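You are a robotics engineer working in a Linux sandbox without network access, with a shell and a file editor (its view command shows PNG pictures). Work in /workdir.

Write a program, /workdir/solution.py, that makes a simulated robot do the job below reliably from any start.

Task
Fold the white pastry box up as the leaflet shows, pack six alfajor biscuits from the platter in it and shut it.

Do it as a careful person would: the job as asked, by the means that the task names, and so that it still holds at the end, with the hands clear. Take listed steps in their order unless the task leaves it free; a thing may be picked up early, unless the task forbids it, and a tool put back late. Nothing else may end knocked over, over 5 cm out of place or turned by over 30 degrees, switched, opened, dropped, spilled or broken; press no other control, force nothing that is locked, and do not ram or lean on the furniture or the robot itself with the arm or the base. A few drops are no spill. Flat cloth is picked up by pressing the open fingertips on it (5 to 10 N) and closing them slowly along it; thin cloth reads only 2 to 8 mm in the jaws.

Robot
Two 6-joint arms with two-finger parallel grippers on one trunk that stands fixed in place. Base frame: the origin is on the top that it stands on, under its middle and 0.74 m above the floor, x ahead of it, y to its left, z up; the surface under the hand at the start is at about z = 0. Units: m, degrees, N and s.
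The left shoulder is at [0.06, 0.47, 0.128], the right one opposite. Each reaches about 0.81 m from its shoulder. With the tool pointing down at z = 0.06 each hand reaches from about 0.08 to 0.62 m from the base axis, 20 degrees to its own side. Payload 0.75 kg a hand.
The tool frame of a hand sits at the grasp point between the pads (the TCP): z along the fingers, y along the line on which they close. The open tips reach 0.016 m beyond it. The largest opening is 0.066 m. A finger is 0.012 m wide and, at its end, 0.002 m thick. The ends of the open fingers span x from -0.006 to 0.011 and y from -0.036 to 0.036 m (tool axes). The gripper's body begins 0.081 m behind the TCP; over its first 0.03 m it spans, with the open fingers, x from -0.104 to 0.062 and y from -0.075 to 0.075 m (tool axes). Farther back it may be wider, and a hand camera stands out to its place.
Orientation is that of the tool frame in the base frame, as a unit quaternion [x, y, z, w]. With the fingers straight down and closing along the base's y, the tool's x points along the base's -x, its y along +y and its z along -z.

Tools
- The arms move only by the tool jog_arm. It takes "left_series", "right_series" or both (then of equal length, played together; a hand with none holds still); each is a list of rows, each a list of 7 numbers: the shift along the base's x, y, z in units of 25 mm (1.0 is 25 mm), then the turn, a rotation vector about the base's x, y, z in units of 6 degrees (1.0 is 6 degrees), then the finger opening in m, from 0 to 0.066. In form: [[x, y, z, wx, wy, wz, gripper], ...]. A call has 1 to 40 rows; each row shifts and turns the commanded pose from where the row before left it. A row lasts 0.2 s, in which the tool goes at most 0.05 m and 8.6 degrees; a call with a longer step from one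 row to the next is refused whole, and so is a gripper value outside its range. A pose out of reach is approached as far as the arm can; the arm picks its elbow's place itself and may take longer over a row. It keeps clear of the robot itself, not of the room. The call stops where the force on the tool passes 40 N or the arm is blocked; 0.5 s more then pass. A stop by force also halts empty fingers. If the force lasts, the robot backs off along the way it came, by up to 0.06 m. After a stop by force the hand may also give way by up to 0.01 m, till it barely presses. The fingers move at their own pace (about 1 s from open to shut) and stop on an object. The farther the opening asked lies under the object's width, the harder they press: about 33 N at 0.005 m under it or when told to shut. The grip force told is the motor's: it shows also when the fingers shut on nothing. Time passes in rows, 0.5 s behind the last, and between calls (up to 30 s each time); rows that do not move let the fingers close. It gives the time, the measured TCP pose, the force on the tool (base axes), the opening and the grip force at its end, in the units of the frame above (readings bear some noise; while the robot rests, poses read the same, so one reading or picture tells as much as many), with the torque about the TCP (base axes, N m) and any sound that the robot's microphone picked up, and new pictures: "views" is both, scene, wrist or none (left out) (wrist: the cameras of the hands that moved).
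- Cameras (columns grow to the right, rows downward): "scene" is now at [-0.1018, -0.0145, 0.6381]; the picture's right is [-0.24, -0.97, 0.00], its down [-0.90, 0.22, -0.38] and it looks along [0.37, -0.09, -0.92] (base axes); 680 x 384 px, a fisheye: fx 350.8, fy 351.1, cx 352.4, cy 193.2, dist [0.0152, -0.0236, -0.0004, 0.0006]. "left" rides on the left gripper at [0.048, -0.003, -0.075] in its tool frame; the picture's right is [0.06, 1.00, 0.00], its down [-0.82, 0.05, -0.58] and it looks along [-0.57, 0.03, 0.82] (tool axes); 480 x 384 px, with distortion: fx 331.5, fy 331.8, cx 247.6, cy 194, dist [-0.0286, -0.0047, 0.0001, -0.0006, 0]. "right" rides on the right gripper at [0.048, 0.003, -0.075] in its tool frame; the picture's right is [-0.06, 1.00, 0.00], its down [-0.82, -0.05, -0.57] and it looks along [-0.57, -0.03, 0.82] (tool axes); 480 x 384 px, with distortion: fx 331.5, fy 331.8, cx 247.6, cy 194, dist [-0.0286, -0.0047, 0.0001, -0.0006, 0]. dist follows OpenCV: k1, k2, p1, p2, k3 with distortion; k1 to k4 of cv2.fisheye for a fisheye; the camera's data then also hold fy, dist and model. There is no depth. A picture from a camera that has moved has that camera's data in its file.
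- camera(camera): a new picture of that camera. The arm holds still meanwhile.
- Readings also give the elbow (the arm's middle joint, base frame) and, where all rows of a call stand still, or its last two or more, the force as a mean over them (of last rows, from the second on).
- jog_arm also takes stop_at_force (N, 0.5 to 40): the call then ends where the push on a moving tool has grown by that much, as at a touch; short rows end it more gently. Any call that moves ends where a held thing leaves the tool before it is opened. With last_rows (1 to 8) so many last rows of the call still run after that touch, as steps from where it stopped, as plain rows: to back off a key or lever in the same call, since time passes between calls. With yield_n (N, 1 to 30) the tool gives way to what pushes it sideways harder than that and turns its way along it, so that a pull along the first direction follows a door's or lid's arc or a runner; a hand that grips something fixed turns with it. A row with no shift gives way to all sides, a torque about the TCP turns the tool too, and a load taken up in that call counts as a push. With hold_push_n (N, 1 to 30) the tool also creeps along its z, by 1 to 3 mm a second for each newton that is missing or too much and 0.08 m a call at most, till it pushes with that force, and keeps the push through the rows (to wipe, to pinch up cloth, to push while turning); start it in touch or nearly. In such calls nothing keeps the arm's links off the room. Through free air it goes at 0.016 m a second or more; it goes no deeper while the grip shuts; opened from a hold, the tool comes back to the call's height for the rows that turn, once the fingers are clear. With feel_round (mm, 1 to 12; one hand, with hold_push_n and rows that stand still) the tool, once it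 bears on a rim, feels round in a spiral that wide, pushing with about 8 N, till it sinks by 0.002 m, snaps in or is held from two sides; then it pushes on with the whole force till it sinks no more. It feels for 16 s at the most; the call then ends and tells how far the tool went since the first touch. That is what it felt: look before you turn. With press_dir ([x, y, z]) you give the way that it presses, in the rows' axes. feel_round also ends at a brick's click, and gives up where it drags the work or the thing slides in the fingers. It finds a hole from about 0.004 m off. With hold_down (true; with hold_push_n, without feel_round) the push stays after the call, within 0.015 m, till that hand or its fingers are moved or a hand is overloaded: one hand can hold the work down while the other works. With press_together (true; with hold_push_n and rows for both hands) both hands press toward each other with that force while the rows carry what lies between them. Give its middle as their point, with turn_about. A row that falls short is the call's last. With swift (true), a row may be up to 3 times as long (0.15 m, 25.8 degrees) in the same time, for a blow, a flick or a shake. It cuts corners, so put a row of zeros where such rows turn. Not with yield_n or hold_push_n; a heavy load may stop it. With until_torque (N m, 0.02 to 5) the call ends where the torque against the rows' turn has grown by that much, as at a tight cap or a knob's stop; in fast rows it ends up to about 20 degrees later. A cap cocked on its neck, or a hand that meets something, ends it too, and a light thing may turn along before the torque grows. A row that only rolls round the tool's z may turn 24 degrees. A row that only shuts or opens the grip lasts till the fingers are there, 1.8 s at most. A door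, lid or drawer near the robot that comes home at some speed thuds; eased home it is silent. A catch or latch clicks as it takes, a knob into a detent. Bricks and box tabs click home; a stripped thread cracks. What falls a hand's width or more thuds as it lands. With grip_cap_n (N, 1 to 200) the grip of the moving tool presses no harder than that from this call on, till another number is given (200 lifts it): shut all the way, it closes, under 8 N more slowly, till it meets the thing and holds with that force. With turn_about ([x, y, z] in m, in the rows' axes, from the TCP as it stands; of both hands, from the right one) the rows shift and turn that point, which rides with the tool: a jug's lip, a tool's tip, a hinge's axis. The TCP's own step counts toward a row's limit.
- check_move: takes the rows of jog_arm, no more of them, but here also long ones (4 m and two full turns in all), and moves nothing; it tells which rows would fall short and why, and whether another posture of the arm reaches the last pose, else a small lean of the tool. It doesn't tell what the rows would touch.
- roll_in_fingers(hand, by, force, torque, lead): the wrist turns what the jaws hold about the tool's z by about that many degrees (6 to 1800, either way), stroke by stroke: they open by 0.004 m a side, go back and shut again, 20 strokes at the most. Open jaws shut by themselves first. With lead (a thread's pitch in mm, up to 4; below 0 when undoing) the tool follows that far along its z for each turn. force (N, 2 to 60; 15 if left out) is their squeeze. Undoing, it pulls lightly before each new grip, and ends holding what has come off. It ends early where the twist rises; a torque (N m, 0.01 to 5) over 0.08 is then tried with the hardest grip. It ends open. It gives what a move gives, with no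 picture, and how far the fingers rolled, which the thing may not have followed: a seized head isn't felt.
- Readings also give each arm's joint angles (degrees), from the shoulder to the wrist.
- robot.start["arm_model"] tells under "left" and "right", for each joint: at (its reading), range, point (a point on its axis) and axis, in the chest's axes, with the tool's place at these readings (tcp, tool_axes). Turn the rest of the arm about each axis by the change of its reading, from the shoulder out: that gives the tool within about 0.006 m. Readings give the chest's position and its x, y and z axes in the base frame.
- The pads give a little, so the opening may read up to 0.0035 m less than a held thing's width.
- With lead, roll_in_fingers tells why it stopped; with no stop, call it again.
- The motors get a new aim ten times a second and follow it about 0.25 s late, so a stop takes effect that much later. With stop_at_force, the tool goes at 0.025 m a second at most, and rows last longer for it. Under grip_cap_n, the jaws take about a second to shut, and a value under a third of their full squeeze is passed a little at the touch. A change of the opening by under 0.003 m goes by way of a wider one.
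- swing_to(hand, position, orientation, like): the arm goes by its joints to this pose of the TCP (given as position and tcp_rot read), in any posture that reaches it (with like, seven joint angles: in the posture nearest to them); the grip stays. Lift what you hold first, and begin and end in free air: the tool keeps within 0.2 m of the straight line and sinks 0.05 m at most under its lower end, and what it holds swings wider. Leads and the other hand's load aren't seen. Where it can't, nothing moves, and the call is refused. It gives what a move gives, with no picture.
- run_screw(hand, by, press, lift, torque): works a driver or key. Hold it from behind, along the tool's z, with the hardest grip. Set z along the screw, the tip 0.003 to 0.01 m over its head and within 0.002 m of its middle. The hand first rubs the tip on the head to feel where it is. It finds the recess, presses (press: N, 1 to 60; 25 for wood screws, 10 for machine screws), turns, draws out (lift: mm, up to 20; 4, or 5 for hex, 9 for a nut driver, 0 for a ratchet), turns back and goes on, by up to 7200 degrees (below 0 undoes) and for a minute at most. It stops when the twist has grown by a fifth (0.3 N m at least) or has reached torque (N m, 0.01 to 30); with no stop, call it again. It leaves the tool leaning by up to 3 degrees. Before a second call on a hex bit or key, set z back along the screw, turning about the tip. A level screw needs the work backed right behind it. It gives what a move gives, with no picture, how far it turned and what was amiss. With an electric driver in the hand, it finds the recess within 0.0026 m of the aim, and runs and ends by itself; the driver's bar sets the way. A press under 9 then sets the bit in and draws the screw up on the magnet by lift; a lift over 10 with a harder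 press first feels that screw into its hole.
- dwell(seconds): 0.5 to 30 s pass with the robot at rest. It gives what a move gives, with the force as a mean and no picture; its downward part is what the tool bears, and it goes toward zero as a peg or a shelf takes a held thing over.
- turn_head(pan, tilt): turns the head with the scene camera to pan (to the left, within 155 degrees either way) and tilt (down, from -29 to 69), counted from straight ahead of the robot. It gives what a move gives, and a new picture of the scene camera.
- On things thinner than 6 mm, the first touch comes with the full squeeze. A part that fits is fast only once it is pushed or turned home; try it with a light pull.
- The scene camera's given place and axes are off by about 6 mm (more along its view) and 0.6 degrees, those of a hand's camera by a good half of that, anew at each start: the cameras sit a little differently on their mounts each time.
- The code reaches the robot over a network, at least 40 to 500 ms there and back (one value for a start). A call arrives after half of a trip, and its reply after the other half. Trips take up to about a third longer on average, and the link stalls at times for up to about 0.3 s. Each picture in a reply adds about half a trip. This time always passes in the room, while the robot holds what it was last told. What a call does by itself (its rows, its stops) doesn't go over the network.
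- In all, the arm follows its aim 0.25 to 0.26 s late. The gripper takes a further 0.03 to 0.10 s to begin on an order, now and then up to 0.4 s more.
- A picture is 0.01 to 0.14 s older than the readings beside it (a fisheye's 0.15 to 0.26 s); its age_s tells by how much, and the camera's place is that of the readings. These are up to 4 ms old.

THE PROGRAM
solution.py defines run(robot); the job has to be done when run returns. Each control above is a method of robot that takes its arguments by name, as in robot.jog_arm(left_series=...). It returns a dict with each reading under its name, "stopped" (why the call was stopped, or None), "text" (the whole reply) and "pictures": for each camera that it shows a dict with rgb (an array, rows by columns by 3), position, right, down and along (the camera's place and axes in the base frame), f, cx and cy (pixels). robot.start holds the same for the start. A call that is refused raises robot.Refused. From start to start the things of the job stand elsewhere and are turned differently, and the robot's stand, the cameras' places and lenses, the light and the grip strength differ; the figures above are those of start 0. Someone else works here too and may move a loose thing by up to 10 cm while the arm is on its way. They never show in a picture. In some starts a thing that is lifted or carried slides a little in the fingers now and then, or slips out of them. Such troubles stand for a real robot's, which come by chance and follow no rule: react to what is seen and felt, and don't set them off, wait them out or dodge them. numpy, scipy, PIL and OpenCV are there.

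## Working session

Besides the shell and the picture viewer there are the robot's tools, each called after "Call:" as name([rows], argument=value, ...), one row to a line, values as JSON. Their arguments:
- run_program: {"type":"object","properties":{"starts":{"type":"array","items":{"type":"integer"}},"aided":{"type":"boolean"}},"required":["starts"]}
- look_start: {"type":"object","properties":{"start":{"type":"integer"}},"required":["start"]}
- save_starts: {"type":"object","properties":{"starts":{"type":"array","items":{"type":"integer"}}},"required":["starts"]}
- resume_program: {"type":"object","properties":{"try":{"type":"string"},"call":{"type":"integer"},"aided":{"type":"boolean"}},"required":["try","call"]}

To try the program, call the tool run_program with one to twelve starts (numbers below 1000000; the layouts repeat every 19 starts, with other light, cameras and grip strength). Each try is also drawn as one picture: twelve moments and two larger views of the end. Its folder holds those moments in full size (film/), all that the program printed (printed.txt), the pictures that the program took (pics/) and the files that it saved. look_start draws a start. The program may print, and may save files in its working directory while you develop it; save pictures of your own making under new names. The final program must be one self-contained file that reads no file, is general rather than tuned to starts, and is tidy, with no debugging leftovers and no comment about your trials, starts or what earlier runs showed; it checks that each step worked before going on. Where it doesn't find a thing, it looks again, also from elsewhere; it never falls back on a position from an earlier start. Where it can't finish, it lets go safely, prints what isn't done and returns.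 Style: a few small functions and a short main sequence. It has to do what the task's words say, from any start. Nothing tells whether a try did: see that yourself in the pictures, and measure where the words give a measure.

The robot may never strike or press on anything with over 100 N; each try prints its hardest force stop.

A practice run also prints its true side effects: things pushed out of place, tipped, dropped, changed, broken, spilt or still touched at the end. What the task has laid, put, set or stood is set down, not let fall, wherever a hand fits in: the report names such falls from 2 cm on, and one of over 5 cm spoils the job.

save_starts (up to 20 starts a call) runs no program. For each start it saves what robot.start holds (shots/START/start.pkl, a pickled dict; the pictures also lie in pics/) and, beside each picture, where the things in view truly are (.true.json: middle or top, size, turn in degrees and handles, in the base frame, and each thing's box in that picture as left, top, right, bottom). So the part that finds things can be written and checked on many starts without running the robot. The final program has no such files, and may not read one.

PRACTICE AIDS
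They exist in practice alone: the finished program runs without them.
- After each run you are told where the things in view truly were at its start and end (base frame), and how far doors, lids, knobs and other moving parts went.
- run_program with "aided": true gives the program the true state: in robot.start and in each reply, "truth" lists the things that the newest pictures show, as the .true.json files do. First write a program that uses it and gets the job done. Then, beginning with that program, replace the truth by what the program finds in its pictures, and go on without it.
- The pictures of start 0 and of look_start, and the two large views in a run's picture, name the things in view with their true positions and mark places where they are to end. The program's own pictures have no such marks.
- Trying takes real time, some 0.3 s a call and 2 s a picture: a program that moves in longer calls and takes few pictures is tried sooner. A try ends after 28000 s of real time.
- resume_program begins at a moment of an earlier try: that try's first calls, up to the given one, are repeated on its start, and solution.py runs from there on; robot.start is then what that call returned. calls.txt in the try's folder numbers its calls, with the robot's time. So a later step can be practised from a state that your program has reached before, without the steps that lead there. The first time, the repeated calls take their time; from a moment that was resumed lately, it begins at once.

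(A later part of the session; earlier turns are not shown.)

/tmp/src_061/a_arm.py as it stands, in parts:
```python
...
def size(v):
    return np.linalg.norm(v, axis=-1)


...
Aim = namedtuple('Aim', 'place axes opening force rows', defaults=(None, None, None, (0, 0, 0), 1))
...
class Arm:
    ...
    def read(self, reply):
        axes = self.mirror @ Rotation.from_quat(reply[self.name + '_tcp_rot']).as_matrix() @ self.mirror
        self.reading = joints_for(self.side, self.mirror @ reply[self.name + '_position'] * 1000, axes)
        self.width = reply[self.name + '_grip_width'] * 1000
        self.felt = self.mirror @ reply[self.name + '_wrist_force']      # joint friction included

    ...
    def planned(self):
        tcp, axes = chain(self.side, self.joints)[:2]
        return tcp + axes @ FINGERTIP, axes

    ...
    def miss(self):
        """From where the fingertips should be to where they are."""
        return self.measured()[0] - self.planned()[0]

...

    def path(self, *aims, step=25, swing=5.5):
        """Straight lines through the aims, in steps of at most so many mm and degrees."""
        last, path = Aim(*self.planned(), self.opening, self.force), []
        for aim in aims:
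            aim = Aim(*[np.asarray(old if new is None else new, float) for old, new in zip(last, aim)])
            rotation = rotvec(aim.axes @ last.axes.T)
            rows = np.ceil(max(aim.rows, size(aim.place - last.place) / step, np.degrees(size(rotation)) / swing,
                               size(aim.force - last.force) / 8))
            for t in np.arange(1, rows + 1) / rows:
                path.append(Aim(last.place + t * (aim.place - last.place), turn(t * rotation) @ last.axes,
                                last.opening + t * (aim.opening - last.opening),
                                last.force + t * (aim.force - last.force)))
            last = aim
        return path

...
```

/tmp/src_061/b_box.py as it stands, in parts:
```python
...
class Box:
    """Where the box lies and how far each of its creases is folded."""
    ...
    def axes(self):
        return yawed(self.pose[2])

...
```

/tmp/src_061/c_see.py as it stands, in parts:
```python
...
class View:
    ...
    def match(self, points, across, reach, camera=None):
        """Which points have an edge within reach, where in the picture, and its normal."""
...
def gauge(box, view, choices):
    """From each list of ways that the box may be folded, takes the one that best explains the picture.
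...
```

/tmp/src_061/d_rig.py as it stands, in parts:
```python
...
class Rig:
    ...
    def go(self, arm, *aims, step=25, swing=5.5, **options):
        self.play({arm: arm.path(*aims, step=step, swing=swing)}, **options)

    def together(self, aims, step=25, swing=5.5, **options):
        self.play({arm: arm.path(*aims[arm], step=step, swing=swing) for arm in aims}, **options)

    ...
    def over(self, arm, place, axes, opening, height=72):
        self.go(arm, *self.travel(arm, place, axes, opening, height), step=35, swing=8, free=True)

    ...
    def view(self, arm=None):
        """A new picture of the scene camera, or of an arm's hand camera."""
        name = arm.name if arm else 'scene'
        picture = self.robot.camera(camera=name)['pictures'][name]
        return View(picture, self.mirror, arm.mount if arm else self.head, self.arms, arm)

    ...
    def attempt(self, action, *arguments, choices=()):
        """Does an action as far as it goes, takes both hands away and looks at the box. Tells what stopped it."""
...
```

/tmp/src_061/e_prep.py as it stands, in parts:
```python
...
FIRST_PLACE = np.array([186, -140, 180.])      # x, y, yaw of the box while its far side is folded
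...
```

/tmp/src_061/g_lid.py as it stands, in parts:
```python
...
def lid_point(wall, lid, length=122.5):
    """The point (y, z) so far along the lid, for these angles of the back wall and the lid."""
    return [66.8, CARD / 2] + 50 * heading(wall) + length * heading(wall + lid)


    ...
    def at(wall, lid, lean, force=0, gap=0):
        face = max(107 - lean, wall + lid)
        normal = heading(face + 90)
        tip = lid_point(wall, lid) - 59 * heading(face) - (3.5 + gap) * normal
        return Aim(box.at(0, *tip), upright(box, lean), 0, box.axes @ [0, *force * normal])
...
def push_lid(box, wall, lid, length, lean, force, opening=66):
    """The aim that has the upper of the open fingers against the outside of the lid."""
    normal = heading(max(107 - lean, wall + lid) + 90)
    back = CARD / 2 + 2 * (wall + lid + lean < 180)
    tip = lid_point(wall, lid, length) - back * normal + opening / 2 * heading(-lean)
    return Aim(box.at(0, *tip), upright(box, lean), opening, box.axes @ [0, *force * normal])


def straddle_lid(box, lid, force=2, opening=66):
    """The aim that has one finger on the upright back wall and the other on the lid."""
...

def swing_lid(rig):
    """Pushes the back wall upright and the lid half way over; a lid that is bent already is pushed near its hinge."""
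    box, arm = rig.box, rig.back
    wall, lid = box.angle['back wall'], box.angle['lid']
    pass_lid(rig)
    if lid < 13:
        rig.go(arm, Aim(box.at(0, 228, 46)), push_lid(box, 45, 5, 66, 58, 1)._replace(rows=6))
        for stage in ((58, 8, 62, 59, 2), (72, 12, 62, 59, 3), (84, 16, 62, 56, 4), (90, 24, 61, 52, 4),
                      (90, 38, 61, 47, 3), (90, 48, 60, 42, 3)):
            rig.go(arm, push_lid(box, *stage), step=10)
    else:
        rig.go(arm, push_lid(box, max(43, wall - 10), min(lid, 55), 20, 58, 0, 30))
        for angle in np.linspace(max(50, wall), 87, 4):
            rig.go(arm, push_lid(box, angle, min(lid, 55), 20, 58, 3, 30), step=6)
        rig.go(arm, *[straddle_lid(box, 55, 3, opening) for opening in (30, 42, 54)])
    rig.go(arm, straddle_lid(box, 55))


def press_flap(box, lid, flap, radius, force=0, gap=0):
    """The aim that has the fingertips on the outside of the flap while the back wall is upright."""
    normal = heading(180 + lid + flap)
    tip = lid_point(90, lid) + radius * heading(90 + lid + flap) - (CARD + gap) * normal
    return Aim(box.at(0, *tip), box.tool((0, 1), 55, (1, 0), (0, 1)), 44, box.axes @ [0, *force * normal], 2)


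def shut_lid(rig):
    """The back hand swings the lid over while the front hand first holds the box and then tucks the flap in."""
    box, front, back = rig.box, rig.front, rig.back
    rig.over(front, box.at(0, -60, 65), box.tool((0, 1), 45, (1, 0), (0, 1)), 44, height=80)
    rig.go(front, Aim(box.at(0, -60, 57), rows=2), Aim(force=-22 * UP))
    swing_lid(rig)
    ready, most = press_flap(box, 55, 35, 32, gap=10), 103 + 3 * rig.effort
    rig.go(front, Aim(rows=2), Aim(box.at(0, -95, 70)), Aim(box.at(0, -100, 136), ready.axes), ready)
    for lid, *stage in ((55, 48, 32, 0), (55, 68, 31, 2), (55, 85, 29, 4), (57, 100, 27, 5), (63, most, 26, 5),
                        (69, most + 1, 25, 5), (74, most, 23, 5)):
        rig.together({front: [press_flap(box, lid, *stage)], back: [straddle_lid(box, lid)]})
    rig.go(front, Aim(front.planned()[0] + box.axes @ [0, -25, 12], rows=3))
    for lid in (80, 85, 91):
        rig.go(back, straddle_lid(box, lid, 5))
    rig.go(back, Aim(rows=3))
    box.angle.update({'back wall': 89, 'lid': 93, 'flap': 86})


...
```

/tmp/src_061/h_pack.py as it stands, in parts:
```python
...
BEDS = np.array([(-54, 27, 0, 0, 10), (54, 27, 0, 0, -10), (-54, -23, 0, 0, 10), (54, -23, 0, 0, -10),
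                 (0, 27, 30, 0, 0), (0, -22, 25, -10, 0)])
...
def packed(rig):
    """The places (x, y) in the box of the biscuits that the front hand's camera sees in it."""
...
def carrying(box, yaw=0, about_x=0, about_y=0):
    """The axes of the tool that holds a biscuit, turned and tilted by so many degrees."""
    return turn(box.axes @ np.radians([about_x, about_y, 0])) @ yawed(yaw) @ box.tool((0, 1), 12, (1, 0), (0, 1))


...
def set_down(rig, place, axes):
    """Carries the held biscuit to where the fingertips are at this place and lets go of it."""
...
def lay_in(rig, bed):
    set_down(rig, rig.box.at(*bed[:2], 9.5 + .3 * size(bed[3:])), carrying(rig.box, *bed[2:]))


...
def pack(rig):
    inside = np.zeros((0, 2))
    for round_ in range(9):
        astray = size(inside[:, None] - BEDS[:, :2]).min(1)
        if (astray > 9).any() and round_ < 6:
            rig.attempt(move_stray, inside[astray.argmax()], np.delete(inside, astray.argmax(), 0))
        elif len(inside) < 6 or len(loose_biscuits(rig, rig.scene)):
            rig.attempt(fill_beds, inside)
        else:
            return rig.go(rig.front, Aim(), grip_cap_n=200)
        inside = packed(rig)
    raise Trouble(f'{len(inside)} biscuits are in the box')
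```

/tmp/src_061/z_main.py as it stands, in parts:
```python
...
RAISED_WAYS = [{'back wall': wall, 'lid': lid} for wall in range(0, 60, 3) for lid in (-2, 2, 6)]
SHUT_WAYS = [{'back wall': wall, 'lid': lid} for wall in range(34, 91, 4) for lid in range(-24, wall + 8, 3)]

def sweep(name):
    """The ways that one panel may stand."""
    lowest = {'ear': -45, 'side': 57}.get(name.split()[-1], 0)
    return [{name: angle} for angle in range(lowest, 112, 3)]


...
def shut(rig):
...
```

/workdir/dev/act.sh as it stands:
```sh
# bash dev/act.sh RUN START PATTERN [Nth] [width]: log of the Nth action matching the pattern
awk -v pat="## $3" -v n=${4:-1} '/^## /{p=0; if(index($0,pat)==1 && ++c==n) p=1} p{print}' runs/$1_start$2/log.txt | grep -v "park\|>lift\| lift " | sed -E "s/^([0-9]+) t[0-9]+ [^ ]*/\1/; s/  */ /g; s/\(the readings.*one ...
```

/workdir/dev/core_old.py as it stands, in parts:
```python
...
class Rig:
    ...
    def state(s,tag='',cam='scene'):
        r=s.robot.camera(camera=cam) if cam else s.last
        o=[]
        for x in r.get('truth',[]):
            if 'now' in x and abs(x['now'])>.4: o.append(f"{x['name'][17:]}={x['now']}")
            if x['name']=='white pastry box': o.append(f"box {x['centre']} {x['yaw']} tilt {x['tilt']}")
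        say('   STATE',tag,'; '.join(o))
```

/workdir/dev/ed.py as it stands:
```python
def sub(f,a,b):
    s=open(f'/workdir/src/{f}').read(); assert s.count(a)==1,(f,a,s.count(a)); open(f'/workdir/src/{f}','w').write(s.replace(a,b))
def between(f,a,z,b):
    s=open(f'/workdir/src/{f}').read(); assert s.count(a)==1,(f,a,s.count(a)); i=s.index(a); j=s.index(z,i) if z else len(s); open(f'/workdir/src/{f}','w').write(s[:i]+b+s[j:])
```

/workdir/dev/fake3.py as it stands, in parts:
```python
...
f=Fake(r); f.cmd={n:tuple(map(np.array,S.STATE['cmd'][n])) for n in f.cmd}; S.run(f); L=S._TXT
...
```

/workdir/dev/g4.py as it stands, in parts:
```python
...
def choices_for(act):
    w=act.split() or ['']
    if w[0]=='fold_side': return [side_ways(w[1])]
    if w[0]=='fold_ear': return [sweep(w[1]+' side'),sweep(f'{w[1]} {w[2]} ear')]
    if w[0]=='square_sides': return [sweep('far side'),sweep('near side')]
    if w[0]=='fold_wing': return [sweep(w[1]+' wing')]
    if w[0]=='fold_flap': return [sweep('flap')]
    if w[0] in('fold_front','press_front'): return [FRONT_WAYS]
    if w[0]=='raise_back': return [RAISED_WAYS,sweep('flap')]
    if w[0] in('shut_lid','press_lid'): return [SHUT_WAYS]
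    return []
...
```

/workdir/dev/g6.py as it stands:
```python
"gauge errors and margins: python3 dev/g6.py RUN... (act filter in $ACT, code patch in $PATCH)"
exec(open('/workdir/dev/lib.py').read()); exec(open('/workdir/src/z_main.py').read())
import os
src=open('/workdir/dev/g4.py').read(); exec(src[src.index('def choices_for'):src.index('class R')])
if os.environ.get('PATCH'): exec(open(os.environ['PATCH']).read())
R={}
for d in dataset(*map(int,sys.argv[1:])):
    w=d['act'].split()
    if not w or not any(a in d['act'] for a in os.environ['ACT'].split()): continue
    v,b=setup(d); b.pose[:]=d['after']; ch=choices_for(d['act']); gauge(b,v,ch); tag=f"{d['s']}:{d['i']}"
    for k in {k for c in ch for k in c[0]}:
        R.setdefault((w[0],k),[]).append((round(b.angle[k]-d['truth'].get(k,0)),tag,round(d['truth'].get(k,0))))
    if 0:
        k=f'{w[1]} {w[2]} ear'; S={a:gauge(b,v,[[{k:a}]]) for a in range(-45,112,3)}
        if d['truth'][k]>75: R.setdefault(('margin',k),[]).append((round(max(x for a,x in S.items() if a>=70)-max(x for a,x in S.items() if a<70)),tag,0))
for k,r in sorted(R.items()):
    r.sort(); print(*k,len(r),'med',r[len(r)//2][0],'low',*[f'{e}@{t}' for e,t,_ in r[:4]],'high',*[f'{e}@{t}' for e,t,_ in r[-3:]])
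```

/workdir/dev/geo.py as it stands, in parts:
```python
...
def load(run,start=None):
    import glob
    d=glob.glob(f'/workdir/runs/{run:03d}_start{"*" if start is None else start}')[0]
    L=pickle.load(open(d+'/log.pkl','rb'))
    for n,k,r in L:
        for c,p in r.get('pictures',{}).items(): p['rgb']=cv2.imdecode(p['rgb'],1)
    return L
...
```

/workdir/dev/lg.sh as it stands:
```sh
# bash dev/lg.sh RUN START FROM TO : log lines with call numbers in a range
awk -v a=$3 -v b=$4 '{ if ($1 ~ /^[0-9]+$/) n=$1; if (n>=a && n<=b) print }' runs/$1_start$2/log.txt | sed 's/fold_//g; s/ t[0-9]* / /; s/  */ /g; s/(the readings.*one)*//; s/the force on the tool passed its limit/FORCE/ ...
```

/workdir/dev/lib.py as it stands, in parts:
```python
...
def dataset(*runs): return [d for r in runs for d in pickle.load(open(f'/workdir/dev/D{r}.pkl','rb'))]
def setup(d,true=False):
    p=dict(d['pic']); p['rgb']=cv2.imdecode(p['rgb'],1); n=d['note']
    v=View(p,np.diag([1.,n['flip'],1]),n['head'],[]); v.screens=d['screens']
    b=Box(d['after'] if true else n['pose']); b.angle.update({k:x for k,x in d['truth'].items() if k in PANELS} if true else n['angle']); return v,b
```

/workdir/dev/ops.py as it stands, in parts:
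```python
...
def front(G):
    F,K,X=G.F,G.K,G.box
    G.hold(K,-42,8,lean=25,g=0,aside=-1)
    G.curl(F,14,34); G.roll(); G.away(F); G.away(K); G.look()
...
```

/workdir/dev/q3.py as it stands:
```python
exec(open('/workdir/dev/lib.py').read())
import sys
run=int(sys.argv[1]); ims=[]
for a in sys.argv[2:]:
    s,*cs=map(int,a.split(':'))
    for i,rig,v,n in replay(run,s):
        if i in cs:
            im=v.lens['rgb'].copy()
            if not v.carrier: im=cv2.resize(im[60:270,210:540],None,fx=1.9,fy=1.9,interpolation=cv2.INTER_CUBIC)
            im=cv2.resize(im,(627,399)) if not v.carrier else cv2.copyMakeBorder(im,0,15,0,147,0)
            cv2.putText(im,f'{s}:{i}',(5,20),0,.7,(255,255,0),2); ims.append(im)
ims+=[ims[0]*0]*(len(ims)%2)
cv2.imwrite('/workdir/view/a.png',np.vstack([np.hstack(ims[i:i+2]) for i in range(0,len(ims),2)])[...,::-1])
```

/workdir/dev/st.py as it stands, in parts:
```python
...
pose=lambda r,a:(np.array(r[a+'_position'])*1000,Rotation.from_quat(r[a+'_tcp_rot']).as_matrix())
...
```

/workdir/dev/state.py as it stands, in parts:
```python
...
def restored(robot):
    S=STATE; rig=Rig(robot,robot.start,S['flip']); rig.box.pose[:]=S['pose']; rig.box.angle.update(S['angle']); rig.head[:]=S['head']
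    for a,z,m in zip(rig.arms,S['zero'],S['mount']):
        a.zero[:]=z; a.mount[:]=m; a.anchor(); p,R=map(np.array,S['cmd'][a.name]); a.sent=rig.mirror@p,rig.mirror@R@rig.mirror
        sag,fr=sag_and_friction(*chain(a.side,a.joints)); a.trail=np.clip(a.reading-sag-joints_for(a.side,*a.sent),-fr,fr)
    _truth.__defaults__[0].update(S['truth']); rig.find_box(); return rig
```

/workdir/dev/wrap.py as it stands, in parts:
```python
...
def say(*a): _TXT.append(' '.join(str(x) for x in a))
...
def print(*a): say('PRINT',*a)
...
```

```bash
cd /workdir; python3 - <<'EOF'
exec(open('dev/ed.py').read())
sub('a_arm.py','''    def path(self,''','''    def level(self):
        """The same after a light touch, for the height alone."""
        self.bias[2] += np.clip(.7 * self.miss()[2], -3, 3)

    def path(self,''')
sub('g_lid.py','''            rig.go(arm, push_lid(box, *stage), step=10)
''','''            arm.level()
            rig.go(arm, push_lid(box, *stage), step=10)
''')
sub('g_lid.py','''            rig.go(arm, push_lid(box, angle, min(lid, 55), 20, 58, 3, 30), step=6)
''','''            arm.level()
            rig.go(arm, push_lid(box, angle, min(lid, 55), 20, 58, 3, 30), step=6)
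''')
between('g_lid.py','''    swing_lid(rig)
''','''    rig.go(front, Aim(front.planned()''','''    lead = 2 if box.angle['lid'] < 13 else 6      # a lid that was bent before gives way under the flap
    swing_lid(rig)
    ready, most = press_flap(box, 55, 35, 32, gap=10), 104 + 3 * rig.effort
    rig.go(front, Aim(rows=2), Aim(box.at(0, -95, 70)), Aim(box.at(0, -100, 136), ready.axes), ready, free=True)
    for lid, *stage in ((55, 48, 32, 0), (55, 68, 31, 2), (55, 85, 29, 4), (57, 100, 27, 6), (63, most, 26, 6),
                        (69, most + 1, 25, 6), (74, most, 23, 5)):
        rig.together({front: [press_flap(box, lid + lead * (74 - lid) / 19, *stage)], back: [straddle_lid(box, lid)]})
''')
EOF
python3 dev/st.py 61 46 372
cat > dev/x1.py <<'EOF'

def run(robot):
    rig=restored(robot); rig.box.pose[:2]+=rig.box.axes[:2,1]*DY; rig.front.zero[1]+=np.radians(DZ/6.5)
    shut(rig); print('done')
EOF
cat > dev/r.sh <<'EOF'
cd /workdir; (cat dev/state.py dev/x1.py; echo "DY,DZ=$1,$2") > /tmp/x.py; bash dev/mk2.sh /tmp/x.py
EOF
cat > dev/rs.sh <<'EOF'
cd /workdir; d=$(ls -d runs/* | tail -1); awk '/^## /{printf "\n%s %s: ",$2,$3; delete w} /\|/{n=split($0,p,"|"); k=split(p[n],f," "); for(i=1;i<=k;i++){split(f[i],a,"="); v[a[1]]=a[2]}} /swing_lid /{last=v["BW"]"/"v["L"]} /shut_lid F.* K/{if(last){printf "(%s) ",last; last=""} match($0,/f\([^)]*\)/); printf "%s/%s/%s ",v["BW"],v["L"],v["F"]} / box \(/{sub(/.*share [0-9.]*/,""); printf "=>%s",$0} /PRINT|Error/{printf " %s",substr($0,1,90)}' $d/log.txt; echo
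EOF
bash dev/r.sh -3 0; python3 dev/fake3.py 61 46 372 2>&1 | cut -c1-150 | head
```

```text
jog_arm {'front wall': 90, 'wall top': 81, 'inner wall': 98, 'back wall': 36, 'lid': 1, 'flap': 48, 'far side': 89, 'far front ear': 90, 'far back ear': 88, 'far wing': 91, 'near side': 89, 'near front ear': 90, 'near back ear': 89, 'near wing': 90} [array([-0.7, -2.5,  6.7]), array([  0.5,   0.6, -12.5])]
   !! K flap 0@2/3, K lid 8@2/3   << 7 t908 shut>shut_lid>swing_lid K(243 -154 71) 
   !! K lid 3@0/4, K flap 0@0/4, K far wing 8@3/4   << 8 t909 shut>shut_lid>swing_lid K(241 -125 82) 
   !! K lid 0@2/3, K flap 0@0/3, K far wing 0@1/3   << 9 t910 shut>shut_lid>swing_lid K(239 -99 86) 
   !! K lid 2@0/2, K flap 0@0/2, K far wing 0@0/2   << 10 t911 shut>shut_lid>swing_lid K(237 -81 83) 
   !! K lid 0@0/2, K flap 0@0/2, K far wing 10@0/2   << 11 t912 shut>shut_lid>swing_lid K(236 -70 78) 
   !! K lid 7@1/2   << 13 t914 shut>shut_lid>swing_lid K(235 -60 64) 
   !! K lid 7@1/2   << 15 t918 shut>shut_lid F(225 51 113) 
   !! K lid 7@0/2   << 16 t919 shut>shut_lid F(226 47 103) 
   !! K lid 7@1/2   << 17 t921 shut>shut_lid F(226 40 97) 
   !! K lid 9@0/2   << 18 t922 shut>shut_lid F(227 34 91) 
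```

Call:
resume_program(try="061_start46", call=372, aided=true)

```text
start 46: the program ran to its end; ended at 962 s after 35 calls; force stops 0; side effects: none; picture: runs/062_start46/film.png
truly, at the start (base frame, m): white pastry box middle [0.231, -0.151, 0.002], turned -145.0 degrees; alfajor biscuit middle [0.283, 0.246, 0.017], turned 43.0 degrees; white pastry box inside top [0.232, -0.153, 0.003], turned -145.0 degrees; alfajor biscuit middle [0.199, 0.182, 0.017], turned 93.0 degrees; alfajor biscuit middle [0.125, 0.191, 0.017], turned -167.0 degrees; alfajor biscuit middle [0.209, 0.255, 0.017], turned 143.0 degrees; alfajor biscuit middle [0.135, 0.265, 0.017], turned -117.0 degrees; alfajor biscuit middle [0.274, 0.172, 0.017], turned -7.0 degrees; white pastry box left front ear middle [0.271, -0.01, 0.002], turned to -0.0 degrees (shut 90.0, open 0.0); white pastry box left side middle [0.325, -0.085, 0.002], turned to 0.0 degrees (shut 90.0, open 0.0); white pastry box front wall middle [0.178, -0.076, 0.002], turned to -0.0 degrees (shut 90.0, open 0.0); white pastry box wall top middle [0.162, -0.053, 0.002], turned to -0.0 degrees (shut 90.0, open 0.0); white pastry box inner wall middle [0.146, -0.031, 0.002], turned to -0.0 degrees (shut 90.0, open 0.0); white pastry box left back ear middle [0.377, -0.16, 0.002], turned to 0.0 degrees (shut 90.0, open 0.0); white pastry box back wall middle [0.285, -0.226, 0.002], turned to -0.0 degrees (shut 90.0, open 0.0); platter middle [0.204, 0.219, 0.006], turned 83.0 degrees
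truly, at the end (base frame, m): alfajor biscuit middle [0.284, -0.034, 0.012], turned -3.0 degrees; alfajor biscuit middle [0.174, 0.003, 0.012], turned 49.0 degrees; platter middle [0.204, 0.219, 0.006], turned 83.0 degrees; white pastry box wall top middle [0.224, 0.045, 0.052], turned to 81.5 degrees (shut 90.0, open 0.0); white pastry box inner wall middle [0.224, 0.041, 0.028], turned to 97.6 degrees (shut 90.0, open 0.0); white pastry box lid flap middle [0.225, 0.037, 0.024], turned to 84.8 degrees (shut 90.0, open 0.0); white pastry box back wall middle [0.238, -0.085, 0.027], turned to 88.1 degrees (shut 90.0, open 0.0); white pastry box left side middle [0.319, -0.009, 0.027], turned to 89.7 degrees (shut 90.0, open 0.0); white pastry box lid middle [0.231, -0.025, 0.048], turned to 94.9 degrees (shut 90.0, open 0.0); white pastry box right side middle [0.142, -0.027, 0.027], turned to 89.7 degrees (shut 90.0, open 0.0)
truly, parts that move: white pastry box left front ear turns from 90 (shut) to 0 (open) degrees: -0 at the start, -50 to 167.7 on the way, 89.6 at the end; white pastry box left side turns from 90 (shut) to 0 (open) degrees: 0 at the start, 0 to 153.2 on the way, 89.7 at the end; white pastry box front wall turns from 90 (shut) to 0 (open) degrees: -0 at the start, -0 to 91.3 on the way, 89.5 at the end; white pastry box wall top turns from 90 (shut) to 0 (open) degrees: -0 at the start, -0.4 to 97.8 on the way, 81.5 at the end; white pastry box inner wall turns from 90 (shut) to 0 (open) degrees: -0 at the start, -0 to 109.3 on the way, 97.6 at the end; white pastry box left back ear turns from 90 (shut) to 0 (open) degrees: 0 at the start, -50 to 171.4 on the way, 89.5 at the end; white pastry box back wall turns from 90 (shut) to 0 (open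) degrees: -0 at the start, -0.6 to 90.5 on the way, 88.1 at the end; white pastry box right lid wing turns from 90 (shut) to 0 (open) degrees: 0 at the start, 0 to 172 on the way, 90.1 at the end
```

```bash
cd /workdir; bash dev/rs.sh; bash dev/r.sh -6 -3
```

```text
=>
shut_lid 0: (90/56) 90/56/53 90/57/68 90/57/82 88/61/95 89/64/101 90/68/106 90/73/106 => BW 90/90 L 96/93 F 75/87
press_lid 0: => BW 86/88 L 93/95 F 75/85 PRINT done
```

Call:
resume_program(try="061_start46", call=372, aided=true)

```text
start 46: the program ran to its end; ended at 1016 s after 62 calls; force stops 0; side effects: none; picture: runs/063_start46/film.png
truly, at the start (base frame, m): white pastry box middle [0.231, -0.151, 0.002], turned -145.0 degrees; alfajor biscuit middle [0.283, 0.246, 0.017], turned 43.0 degrees; white pastry box inside top [0.232, -0.153, 0.003], turned -145.0 degrees; alfajor biscuit middle [0.199, 0.182, 0.017], turned 93.0 degrees; alfajor biscuit middle [0.125, 0.191, 0.017], turned -167.0 degrees; alfajor biscuit middle [0.209, 0.255, 0.017], turned 143.0 degrees; alfajor biscuit middle [0.135, 0.265, 0.017], turned -117.0 degrees; alfajor biscuit middle [0.274, 0.172, 0.017], turned -7.0 degrees; white pastry box left front ear middle [0.271, -0.01, 0.002], turned to -0.0 degrees (shut 90.0, open 0.0); white pastry box left side middle [0.325, -0.085, 0.002], turned to 0.0 degrees (shut 90.0, open 0.0); white pastry box front wall middle [0.178, -0.076, 0.002], turned to -0.0 degrees (shut 90.0, open 0.0); white pastry box wall top middle [0.162, -0.053, 0.002], turned to -0.0 degrees (shut 90.0, open 0.0); white pastry box inner wall middle [0.146, -0.031, 0.002], turned to -0.0 degrees (shut 90.0, open 0.0); white pastry box left back ear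 middle [0.377, -0.16, 0.002], turned to 0.0 degrees (shut 90.0, open 0.0); white pastry box back wall middle [0.285, -0.226, 0.002], turned to -0.0 degrees (shut 90.0, open 0.0); platter middle [0.204, 0.219, 0.006], turned 83.0 degrees
truly, at the end (base frame, m): white pastry box middle [0.229, -0.012, 0.002], turned -174.0 degrees; alfajor biscuit middle [0.283, -0.028, 0.012], turned -4.0 degrees; white pastry box inside top [0.229, -0.014, 0.003], turned -174.0 degrees; alfajor biscuit middle [0.178, -0.038, 0.012], turned 99.0 degrees; alfajor biscuit middle [0.279, 0.019, 0.012], turned -162.0 degrees; alfajor biscuit middle [0.173, 0.009, 0.012], turned 49.0 degrees; alfajor biscuit middle [0.23, -0.036, 0.012], turned 179.0 degrees; alfajor biscuit middle [0.227, 0.011, 0.012], turned -87.0 degrees; platter middle [0.204, 0.219, 0.006], turned 83.0 degrees; white pastry box wall top middle [0.223, 0.051, 0.052], turned to 81.8 degrees (shut 90.0, open 0.0); white pastry box front wall middle [0.223, 0.055, 0.027], turned to 89.5 degrees (shut 90.0, open 0.0); white pastry box inner wall middle [0.223, 0.048, 0.028], turned to 97.3 degrees (shut 90.0, open 0.0); white pastry box left side middle [0.318, -0.003, 0.027], turned to 89.8 degrees (shut 90.0, open 0.0); white pastry box lid middle [0.23, -0.019, 0.048], turned to 95.4 degrees (shut 90.0, open 0.0); white pastry box back wall middle [0.236, -0.079, 0.027], turned to 87.7 degrees (shut 90.0, open 0.0); white pastry box left back ear middle [0.296, -0.069, 0.027], turned to 89.5 degrees (shut 90.0, open 0.0)
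truly, parts that move: white pastry box left front ear turns from 90 (shut) to 0 (open) degrees: -0 at the start, -0 to 90.9 on the way, 89.6 at the end; white pastry box left side turns from 90 (shut) to 0 (open) degrees: 0 at the start, 0 to 89.8 on the way, 89.8 at the end; white pastry box front wall turns from 90 (shut) to 0 (open) degrees: -0 at the start, -0 to 90.5 on the way, 89.5 at the end; white pastry box wall top turns from 90 (shut) to 0 (open) degrees: -0 at the start, -0 to 81.9 on the way, 81.8 at the end; white pastry box inner wall turns from 90 (shut) to 0 (open) degrees: -0 at the start, -0 to 97.8 on the way, 97.3 at the end; white pastry box left back ear turns from 90 (shut) to 0 (open) degrees: 0 at the start, 0 to 109.9 on the way, 89.5 at the end; white pastry box back wall turns from 90 (shut) to 0 (open) degrees: -0 at the start, -0 to 91.2 on the way, 87.7 at the end; white pastry box right side turns from 90 (shut) to 0 (open) degrees: 89.2 at the start, 89.2 to 89.2 on the way, 89.2 at the end
```

```bash
cd /workdir; bash dev/rs.sh; bash dev/r.sh 5 3
```

```text
=>
shut_lid 0: (91/54) 91/56/55 91/58/70 90/58/84 86/64/93 87/67/101 88/71/104 90/73/105 => BW 86/88 L 60/94 F 81/86
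shut_lid 1: (88/94) 88/94/85 88/94/85 88/94/85 88/94/85 88/94/85 88/94/85 88/94/85 => BW 86/88 L 93/95 F 75/85
press_lid 1: => BW 86/88 L 93/95 F 75/84 PRINT done
```

Call:
resume_program(try="061_start46", call=372, aided=true)

```text
start 46: the program ran to its end; ended at 962 s after 35 calls; force stops 0; side effects: none; picture: runs/064_start46/film.png
truly, at the start (base frame, m): white pastry box middle [0.231, -0.151, 0.002], turned -145.0 degrees; alfajor biscuit middle [0.283, 0.246, 0.017], turned 43.0 degrees; white pastry box inside top [0.232, -0.153, 0.003], turned -145.0 degrees; alfajor biscuit middle [0.199, 0.182, 0.017], turned 93.0 degrees; alfajor biscuit middle [0.125, 0.191, 0.017], turned -167.0 degrees; alfajor biscuit middle [0.209, 0.255, 0.017], turned 143.0 degrees; alfajor biscuit middle [0.135, 0.265, 0.017], turned -117.0 degrees; alfajor biscuit middle [0.274, 0.172, 0.017], turned -7.0 degrees; white pastry box left front ear middle [0.271, -0.01, 0.002], turned to -0.0 degrees (shut 90.0, open 0.0); white pastry box left side middle [0.325, -0.085, 0.002], turned to 0.0 degrees (shut 90.0, open 0.0); white pastry box front wall middle [0.178, -0.076, 0.002], turned to -0.0 degrees (shut 90.0, open 0.0); white pastry box wall top middle [0.162, -0.053, 0.002], turned to -0.0 degrees (shut 90.0, open 0.0); white pastry box inner wall middle [0.146, -0.031, 0.002], turned to -0.0 degrees (shut 90.0, open 0.0); white pastry box left back ear middle [0.377, -0.16, 0.002], turned to 0.0 degrees (shut 90.0, open 0.0); white pastry box back wall middle [0.285, -0.226, 0.002], turned to -0.0 degrees (shut 90.0, open 0.0); platter middle [0.204, 0.219, 0.006], turned 83.0 degrees
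truly, at the end (base frame, m): white pastry box middle [0.23, -0.023, 0.002], turned -174.0 degrees; alfajor biscuit middle [0.284, -0.039, 0.012], turned -3.0 degrees; white pastry box inside top [0.23, -0.025, 0.003], turned -174.0 degrees; alfajor biscuit middle [0.179, -0.049, 0.012], turned 99.0 degrees; alfajor biscuit middle [0.279, 0.009, 0.012], turned -162.0 degrees; alfajor biscuit middle [0.174, -0.001, 0.012], turned 49.0 degrees; alfajor biscuit middle [0.231, -0.047, 0.012], turned 179.0 degrees; alfajor biscuit middle [0.227, 0.0, 0.012], turned -87.0 degrees; platter middle [0.204, 0.219, 0.006], turned 83.0 degrees; white pastry box wall top middle [0.223, 0.04, 0.051], turned to 91.3 degrees (shut 90.0, open 0.0); white pastry box front wall middle [0.223, 0.043, 0.027], turned to 89.4 degrees (shut 90.0, open 0.0); white pastry box inner wall middle [0.224, 0.036, 0.027], turned to 88.0 degrees (shut 90.0, open 0.0); white pastry box lid flap middle [0.224, 0.032, 0.025], turned to 84.4 degrees (shut 90.0, open 0.0); white pastry box back wall middle [0.237, -0.09, 0.027], turned to 87.7 degrees (shut 90.0, open 0.0); white pastry box left back ear middle [0.297, -0.08, 0.027], turned to 89.5 degrees (shut 90.0, open 0.0); white pastry box left side middle [0.318, -0.014, 0.027], turned to 89.7 degrees (shut 90.0, open 0.0)
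truly, parts that move: white pastry box left front ear turns from 90 (shut) to 0 (open) degrees: -0 at the start, -0 to 89.8 on the way, 89.6 at the end; white pastry box left side turns from 90 (shut) to 0 (open) degrees: 0 at the start, 0 to 89.7 on the way, 89.7 at the end; white pastry box front wall turns from 90 (shut) to 0 (open) degrees: -0 at the start, -0 to 89.5 on the way, 89.4 at the end; white pastry box wall top turns from 90 (shut) to 0 (open) degrees: -0 at the start, -0 to 91.3 on the way, 91.3 at the end; white pastry box inner wall turns from 90 (shut) to 0 (open) degrees: -0 at the start, -0 to 97.8 on the way, 88 at the end; white pastry box left back ear turns from 90 (shut) to 0 (open) degrees: 0 at the start, 0 to 92.4 on the way, 89.5 at the end; white pastry box back wall turns from 90 (shut) to 0 (open) degrees: -0 at the start, -0 to 90.5 on the way, 87.7 at the end; white pastry box right side turns from 90 (shut) to 0 (open) degrees: 89.2 at the start, 89.2 to 89.2 on the way, 89.2 at the end
```

```bash
cd /workdir; bash dev/rs.sh
```

```text
=>
shut_lid 0: (90/52) 90/54/56 88/58/70 87/61/82 84/66/89 85/68/102 87/72/110 88/75/112 => BW 86/88 L 93/95 F 75/85
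press_lid 0: => BW 86/88 L 93/95 F 75/84 PRINT done
```

```bash
cd /workdir; export OMP_NUM_THREADS=1 OPENBLAS_NUM_THREADS=1; python3 dev/ds.py 61; cat > dev/g8.py <<'EOF'
exec(open('/workdir/dev/lib.py').read()); exec(open('/workdir/src/z_main.py').read())
def la(box, view):
    def contrast(lid):
        rim = np.array([box.at(-87, *lid_point(88, lid, length)) for length in range(50, 121, 5)])
        return view.contrast(rim, -2 * box.axes[:, 0])
    A=np.arange(44,97,2); c=np.array([contrast(a) for a in A]); return A[c.argmax()],c.max()
out=[]
for r in (53,56,60,61):
  for d in dataset(r):
    if not d['act'].startswith(('shut_lid','press_lid')): continue
    v,b=setup(d); b.pose[:]=d['after']; gauge(b,v,[SHUT_WAYS,sweep('flap')]); T=d['truth']; a,c=la(b,v)
    if b.angle['back wall']>75 or T['back wall']>75: out.append((round(T['lid']),round(T['back wall']),b.angle['back wall'],b.angle['lid'],a,round(c,1),f"{d['s']}:{d['i']}"))
out.sort()
print(*[f"T{w},{l} G{gw},{gl} A{a} c{c} {t};" for l,w,gw,gl,a,c,t in out if l<90 or gl<85 or a<90]); print(len(out),'c of shut',np.percentile([o[5] for o in out if o[0]>=90],[0,5,50]))
EOF
python3 dev/g8.py
```

```text
61 295
T52,53 G90,87 A92 c5.5 10:452; T82,76 G90,78 A80 c2.0999999046325684 4:502; T82,84 G90,81 A84 c4.400000095367432 0:380; T88,94 G82,84 A94 c4.699999809265137 22:352; T88,95 G82,66 A96 c6.5 28:397; T88,95 G82,84 A96 c4.099999904632568 22:358; T88,95 G82,84 A96 c6.5 36:432;
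59 c of shut [3.4 4.1 5.5]
```

```bash
cd /workdir; bash dev/lg.sh 056 10 440 470 | cut -c1-170 | tail -22; python3 dev/q3.py 56 10:452 >/dev/null
```

```text
440 shut>shut_lid F(228 53 61) e(-1.0 -0.3 -0.2) f(-1 0 4) g45 K(244 -42 56) e(3.8 5.2 17.6) f(-5 -12 14) g66 | L=60 BW=83 FW=90
441 shut>shut_lid F(224 77 73) e(-0.1 -0.9 -0.5) f(3 -8 -4) g45 | L=62 F=46 FBE=104 BW=84 NBE=104
442 shut>shut_lid K(244 -41 53) e(3.3 2.6 10.7) f(-3 -12 13) g66 | L=72 F=26 FBE=89 BW=85 T=1 NBE=89 B(240 19 190) b(288 54 14) b(237 40 14)
443 shut>shut_lid K(244 -40 50) e(1.5 1.2 1.2) f(-3 -8 5) g66 | L=86 F=-35 FBE=90 BW=87 T=0 NBE=90 B(239 12 190) b(295 -2 12) b(192 -20 12)
444 shut>shut_lid K(244 -40 47) e(1.6 1.2 4.1) f(-4 -10 7) g66 | L=89 F=-48 BW=88
445 shut>shut_lid K(244 -40 47) e(1.8 1.4 4.8) f(0 -3 -2) g66 | F=-46 BW=87
446 shut>lift F(224 77 73) e(0.5 3.0 -2.6) f(2 -3 -4) g45 K(244 -40 72) e(0.4 -0.5 -0.4) f(0 -2 -5) g66 | L=73 F=-6 FBE=89 BW=85 NBE=89
447 shut>park F(280 280 150) e(0.1 -2.1 3.3) f(0 0 -5) g40 K(280 -370 150) e(-0.8 -1.3 2.2) f(7 4 0) g40 | L=53 F=-5 NWg=91 FS=92
449 shut>find_box>park F(280 280 150) e(1.2 -2.6 6.1) f(3 -1 -1) g40 K(280 -370 150) e(-1.2 -1.8 1.7) f(6 2 2) g40 | 
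451 shut>find_box>park F(280 280 150) e(-0.6 -1.8 4.0) f(3 -3 3) g40 K(280 -370 150) e(0.2 -0.2 0.8) f(5 3 4) g40 | 
452 box (243 -5 189) moved (5.6 -1.0 -0.2) err (4.6 -16.0 -0.7) share 0.27 BW 90/85 L 90/53
PRINT Stopped: the lid will not stay shut. Not done: shutting the box.
```

View /workdir/view/a.png

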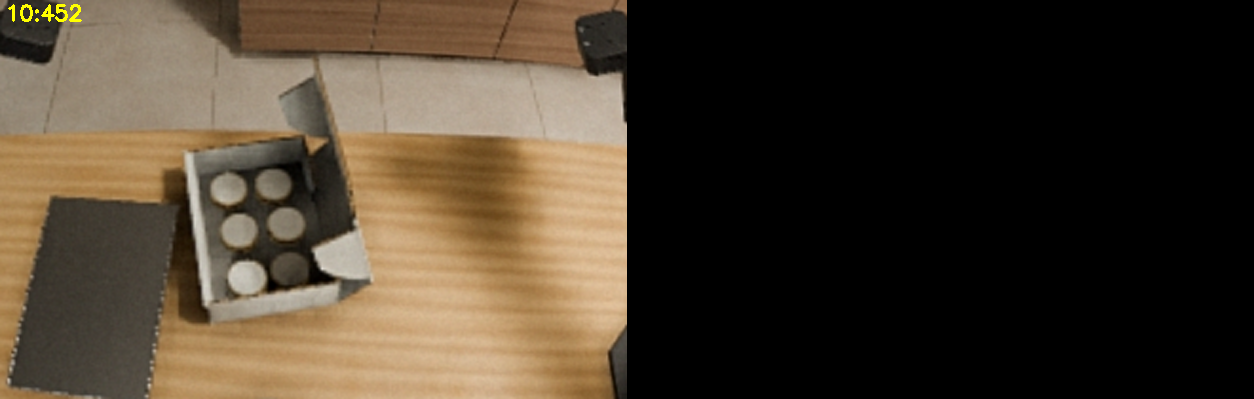

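```bash
cd /workdir; export OMP_NUM_THREADS=1 OPENBLAS_NUM_THREADS=1; python3 - <<'EOF'
exec(open('dev/ed.py').read())
sub('z_main.py',"""SHUT_WAYS = [{'back wall': wall, 'lid': lid} for wall in range(34, 91, 4) for lid in range(-24, wall + 8, 3)]""",
"""SHUT_WAYS = [{'back wall': wall, 'lid': lid} for wall in range(34, 91, 4)      # sprung open, or with the flap in
             for lid in range(-24 if wall < 70 else 72, wall + 8, 3)]""")
EOF
sed -i "s/if w\[0\] in('shut_lid','press_lid'): return \[SHUT_WAYS\]/if w[0] in('shut_lid','press_lid'): return [SHUT_WAYS,sweep('flap')]/" dev/g4.py; ACT="shut_lid press_lid" python3 dev/g6.py 53 56 60 61 | cut -c1-170; bash dev/act.sh 061 40 fold_flap 1 150 | grep -v "^[0-9]* F" | tail -22
```

```text
press_lid back wall 28 med -2 low -7@6:412 -7@7:395 -6@22:358 -6@36:432 high 2@34:366 2@51:378 4@38:389
press_lid flap 28 med -10 low -30@0:388 -24@34:366 -18@37:407 -16@24:360 high 16@36:432 34@6:412 34@7:395
press_lid lid 28 med -2 low -11@22:358 -11@36:432 -5@24:360 -5@51:378 high 1@0:388 4@7:395 8@6:412
shut_lid back wall 68 med -2 low -7@6:402 -7@7:385 -6@22:352 -6@28:397 high 8@0:380 8@4:502 38@10:452
shut_lid flap 68 med 2 low -36@8:359 -27@34:360 -21@0:380 -21@14:344 high 37@5:390 52@10:408 56@10:452
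shut_lid lid 68 med 0 low -23@28:397 -10@10:408 -10@22:352 -8@36:426 high 5@12:370 8@6:402 34@10:452
## fold_flap 0
250 K(267 -296 10) e(0.0 -1.7 0.6) f(2 1 5) g30 | 
251 K(267 -295 3) e(-2.9 -0.7 2.0) f(-5 -8 36) g31 | 
252 K(266 -289 5) e(-1.5 -0.9 0.5) f(-9 -22 4) g34 | 
253 K(265 -279 32) e(-3.5 6.1 -1.7) f(0 -1 -8) g30 | 
254 K(266 -287 38) e(-0.0 0.5 0.1) f(6 5 -2) g30 | 
255 K(267 -296 10) e(-0.0 1.0 -0.6) f(1 1 5) g30 | 
256 K(267 -295 3) e(-1.2 0.1 2.1) f(-2 -5 30) g30 | 
257 K(266 -289 5) e(-0.8 0.7 0.3) f(-3 -18 2) g34 | 
258 K(265 -279 32) e(-4.8 7.8 -2.0) f(0 -1 -8) g30 | 
259 K(266 -287 39) e(-0.9 0.2 0.0) f(7 4 -4) g30 | 
260 K(267 -296 10) e(-0.0 -0.3 -0.3) f(3 2 5) g30 | 
261 K(267 -295 3) e(-1.3 -0.5 2.1) f(-1 -5 22) g31 | 
262 K(266 -289 5) e(-1.1 1.5 0.2) f(-6 -19 1) g34 | 
263 K(265 -279 32) e(-5.7 8.9 -2.1) f(0 1 -9) g30 | 
264 K(266 -287 39) e(0.0 0.6 0.5) f(8 5 -3) g30 | 
265 K(269 -312 5) e(-1.4 0.5 1.8) f(2 1 4) g0 | 
266 K(267 -299 4) e(2.6 -5.2 -2.0) f(-6 -17 7) g0 | 
267 K(263 -265 37) e(-0.9 1.2 -1.7) f(-6 -4 -0) g0 | F=1
268 K(263 -260 37) e(-1.1 2.1 -1.5) f(-7 -5 2) g0 | 
269 K(266 -287 20) e(0.5 0.5 -0.2) f(1 1 5) g0 | 
272 box (235 -21 187) moved (-1.8 2.8 0.5) err (5.6 4.2 -0.1) share 0.60 F 6/1
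```

```bash
cd /workdir; for s in 21 35; do grep -n -B2 -A4 "not in the fingers\|left the tool" runs/060_start$s/log.txt | sed -E 's/ t[0-9]+ / /; s/ e\([^)]*\)//g; s/ f\([^)]*\)//g' | cut -c1-150 | head -14; echo; done; grep -h "left the tool" runs/0[456]*/calls.txt | wc -l; grep -c "left the tool" runs/05[36]*/calls.txt runs/06[01]*/calls.txt | grep -v ":0"
```

```text
348-354 pack>fill_beds>pick F(159 222 14) g40   | 
349-356 eds>lay_in>set_down>over F(236 -44 32) g0   |  b(168 173 17)
350:PRINT fill beds: the biscuit is not in the fingers
351-357 pack>let_go F(229 -35 85) g0 K(280 -370 205) g40   | 
352-358 pack>lift F(229 -35 85) g0 K(280 -370 205) g40   | 
353-359 pack>park F(280 280 150) g40 K(280 -370 150) g40   | 
354-360    box (227 -16 187) moved (-5.7 1.2 0.6) err (3.9 5.6 -0.6) share 0.43
--
360-366 pack>fill_beds>pick F(173 175 14) g40   | 
361-368 eds>lay_in>set_down>over F(230 -43 31) g0   |  b(179 134 17)
362:PRINT fill beds: the biscuit is not in the fingers
363-369 pack>let_go F(224 -34 85) g0 K(280 -370 205) g40   | 
364-370 pack>lift F(224 -34 85) g0 K(280 -370 205) g40   | 
365-371 pack>park F(280 280 150) g40 K(280 -370 150) g40   | 

352-357 pack>fill_beds>pick F(294 153 14) g40   | 
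353-359 eds>lay_in>set_down>over F(232 -56 31) g1   | 
354:PRINT fill beds: the biscuit is not in the fingers
355-360 pack>let_go F(225 -47 85) g1 K(280 -370 205) g40   | 
356-361 pack>lift F(225 -47 85) g1 K(280 -370 205) g40   | 
357-362 pack>park F(280 280 150) g40 K(280 -370 150) g40   | 
358-363    box (229 -29 185) moved (0.0 0.1 -0.0) err (5.3 0.0 -1.4) share 0.55

0
```

```bash
cd /workdir; python3 - <<'EOF'
exec(open('/workdir/dev/lib.py').read())
for r in (53,56,60,61):
  for d in sorted(glob.glob(f'runs/{r:03d}_start*')):
    s=int(d.split('start')[1]); L=geo.load(r,s)
    for i,(n,k,x) in enumerate(L):
        if x.get('stopped') and 'left the tool' in x['stopped']: print(r,s,i,x['stopped'][:60],'rows',len(k['left_series']),np.round(x['left_position'],3),np.round(x['right_position'],3),x['left_grip_width'],x.get('heard'))
EOF
```

```text
56 1 180 stopped in row 2 (left hand): the held thing left the tool;  rows 2 [ 0.24 -0.07  0.05] [ 0.33 -0.16  0.04] 0.0534 None
56 1 210 stopped in row 2 (left hand): the held thing left the tool;  rows 2 [ 0.23 -0.08  0.04] [ 0.33 -0.16  0.04] 0.0503 None
56 1 273 stopped in row 2 (left hand): the held thing left the tool;  rows 2 [ 0.24 -0.07  0.04] [ 0.34 -0.16  0.04] 0.0503 None
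56 1 303 stopped in row 2 (left hand): the held thing left the tool;  rows 2 [ 0.24 -0.08  0.03] [ 0.34 -0.16  0.04] 0.0488 None
56 5 279 stopped in row 11 (left hand): the held thing left the tool; rows 15 [ 0.26 -0.01  0.07] [ 0.27 -0.36  0.17] 0.0244 None
60 21 355 stopped in row 11 (left hand): the held thing left the tool; rows 17 [0.2  0.07 0.08] [ 0.28 -0.37  0.17] 0.0228 None
60 21 367 stopped in row 11 (left hand): the held thing left the tool; rows 16 [0.2  0.04 0.08] [ 0.28 -0.37  0.16] 0.0304 None
60 25 169 stopped in row 2 (left hand): the held thing left the tool;  rows 2 [ 0.24 -0.06  0.02] [ 0.33 -0.16  0.04] 0.0132 None
60 25 170 stopped in row 1 (left hand): the held thing left the tool;  rows 1 [ 0.24 -0.06  0.02] [ 0.33 -0.16  0.04] 0.0105 None
60 35 358 stopped in row 9 (left hand): the held thing left the tool;  rows 17 [0.28 0.11 0.07] [ 0.28 -0.37  0.16] 0.024 None
```

```bash
cd /workdir; python3 - <<'EOF'
exec(open('dev/ed.py').read())
sub('h_pack.py','''    inside = np.zeros((0, 2))
    for round_ in range(9):
''','''    for round_ in range(10):
        inside = packed(rig)
''')
sub('h_pack.py','''        inside = packed(rig)
    raise''','''    raise''')
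EOF
tail -16 src/h_pack.py
cat > dev/x1.py <<'EOF'

def run(robot):
    rig=restored(robot); box=rig.box; inside=packed(rig); axes0=carrying(Box(FIRST_PLACE))
    def take(bed):
        p=inside[size(inside-bed[:2]).argmin()]; place=box.at(*p,9.5+.3*size(bed[3:])); axes=carrying(box,*bed[2:])
        rig.over(rig.front,place-60*axes[:,2],axes,48); rig.go(rig.front,Aim(place-22*axes[:,2],rows=2),Aim(place,rows=3)); rig.go(rig.front, Aim(opening=0), Aim(rows=4), grip_cap_n=3.5); rig.go(rig.front,Aim(place-56*axes[:,2],rows=3))
    for i,spot in ((5,(150,200,14)),(4,(230,200,14)),(3,(190,125,6))):
        take(BEDS[i]); set_down(rig,np.array(spot,float),axes0)
    take(BEDS[2]); lay_in(rig,np.array([-22,-33,0,0,0.])); take(BEDS[1]); lay_in(rig,np.array([22,8,0,0,0.]))
    rig.attempt(lambda rig:0); say('==== test'); pack(rig); print('done')
EOF
bash dev/r.sh 0 0
```

```text
    rig.over(rig.front, place - 60 * axes[:, 2], axes, 52)
    pick(rig, place, 52)
    lay_in(rig, min(free_beds(others) or BEDS, key=lambda bed: size(stray - bed[:2])))


def pack(rig):
    for round_ in range(10):
        inside = packed(rig)
        astray = size(inside[:, None] - BEDS[:, :2]).min(1)
        if (astray > 9).any() and round_ < 6:
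            rig.attempt(move_stray, inside[astray.argmax()], np.delete(inside, astray.argmax(), 0))
        elif len(inside) < 6 or len(loose_biscuits(rig, rig.scene)):
            rig.attempt(fill_beds, inside)
        else:
            return rig.go(rig.front, Aim(), grip_cap_n=200)
    raise Trouble(f'{len(inside)} biscuits are in the box')
```

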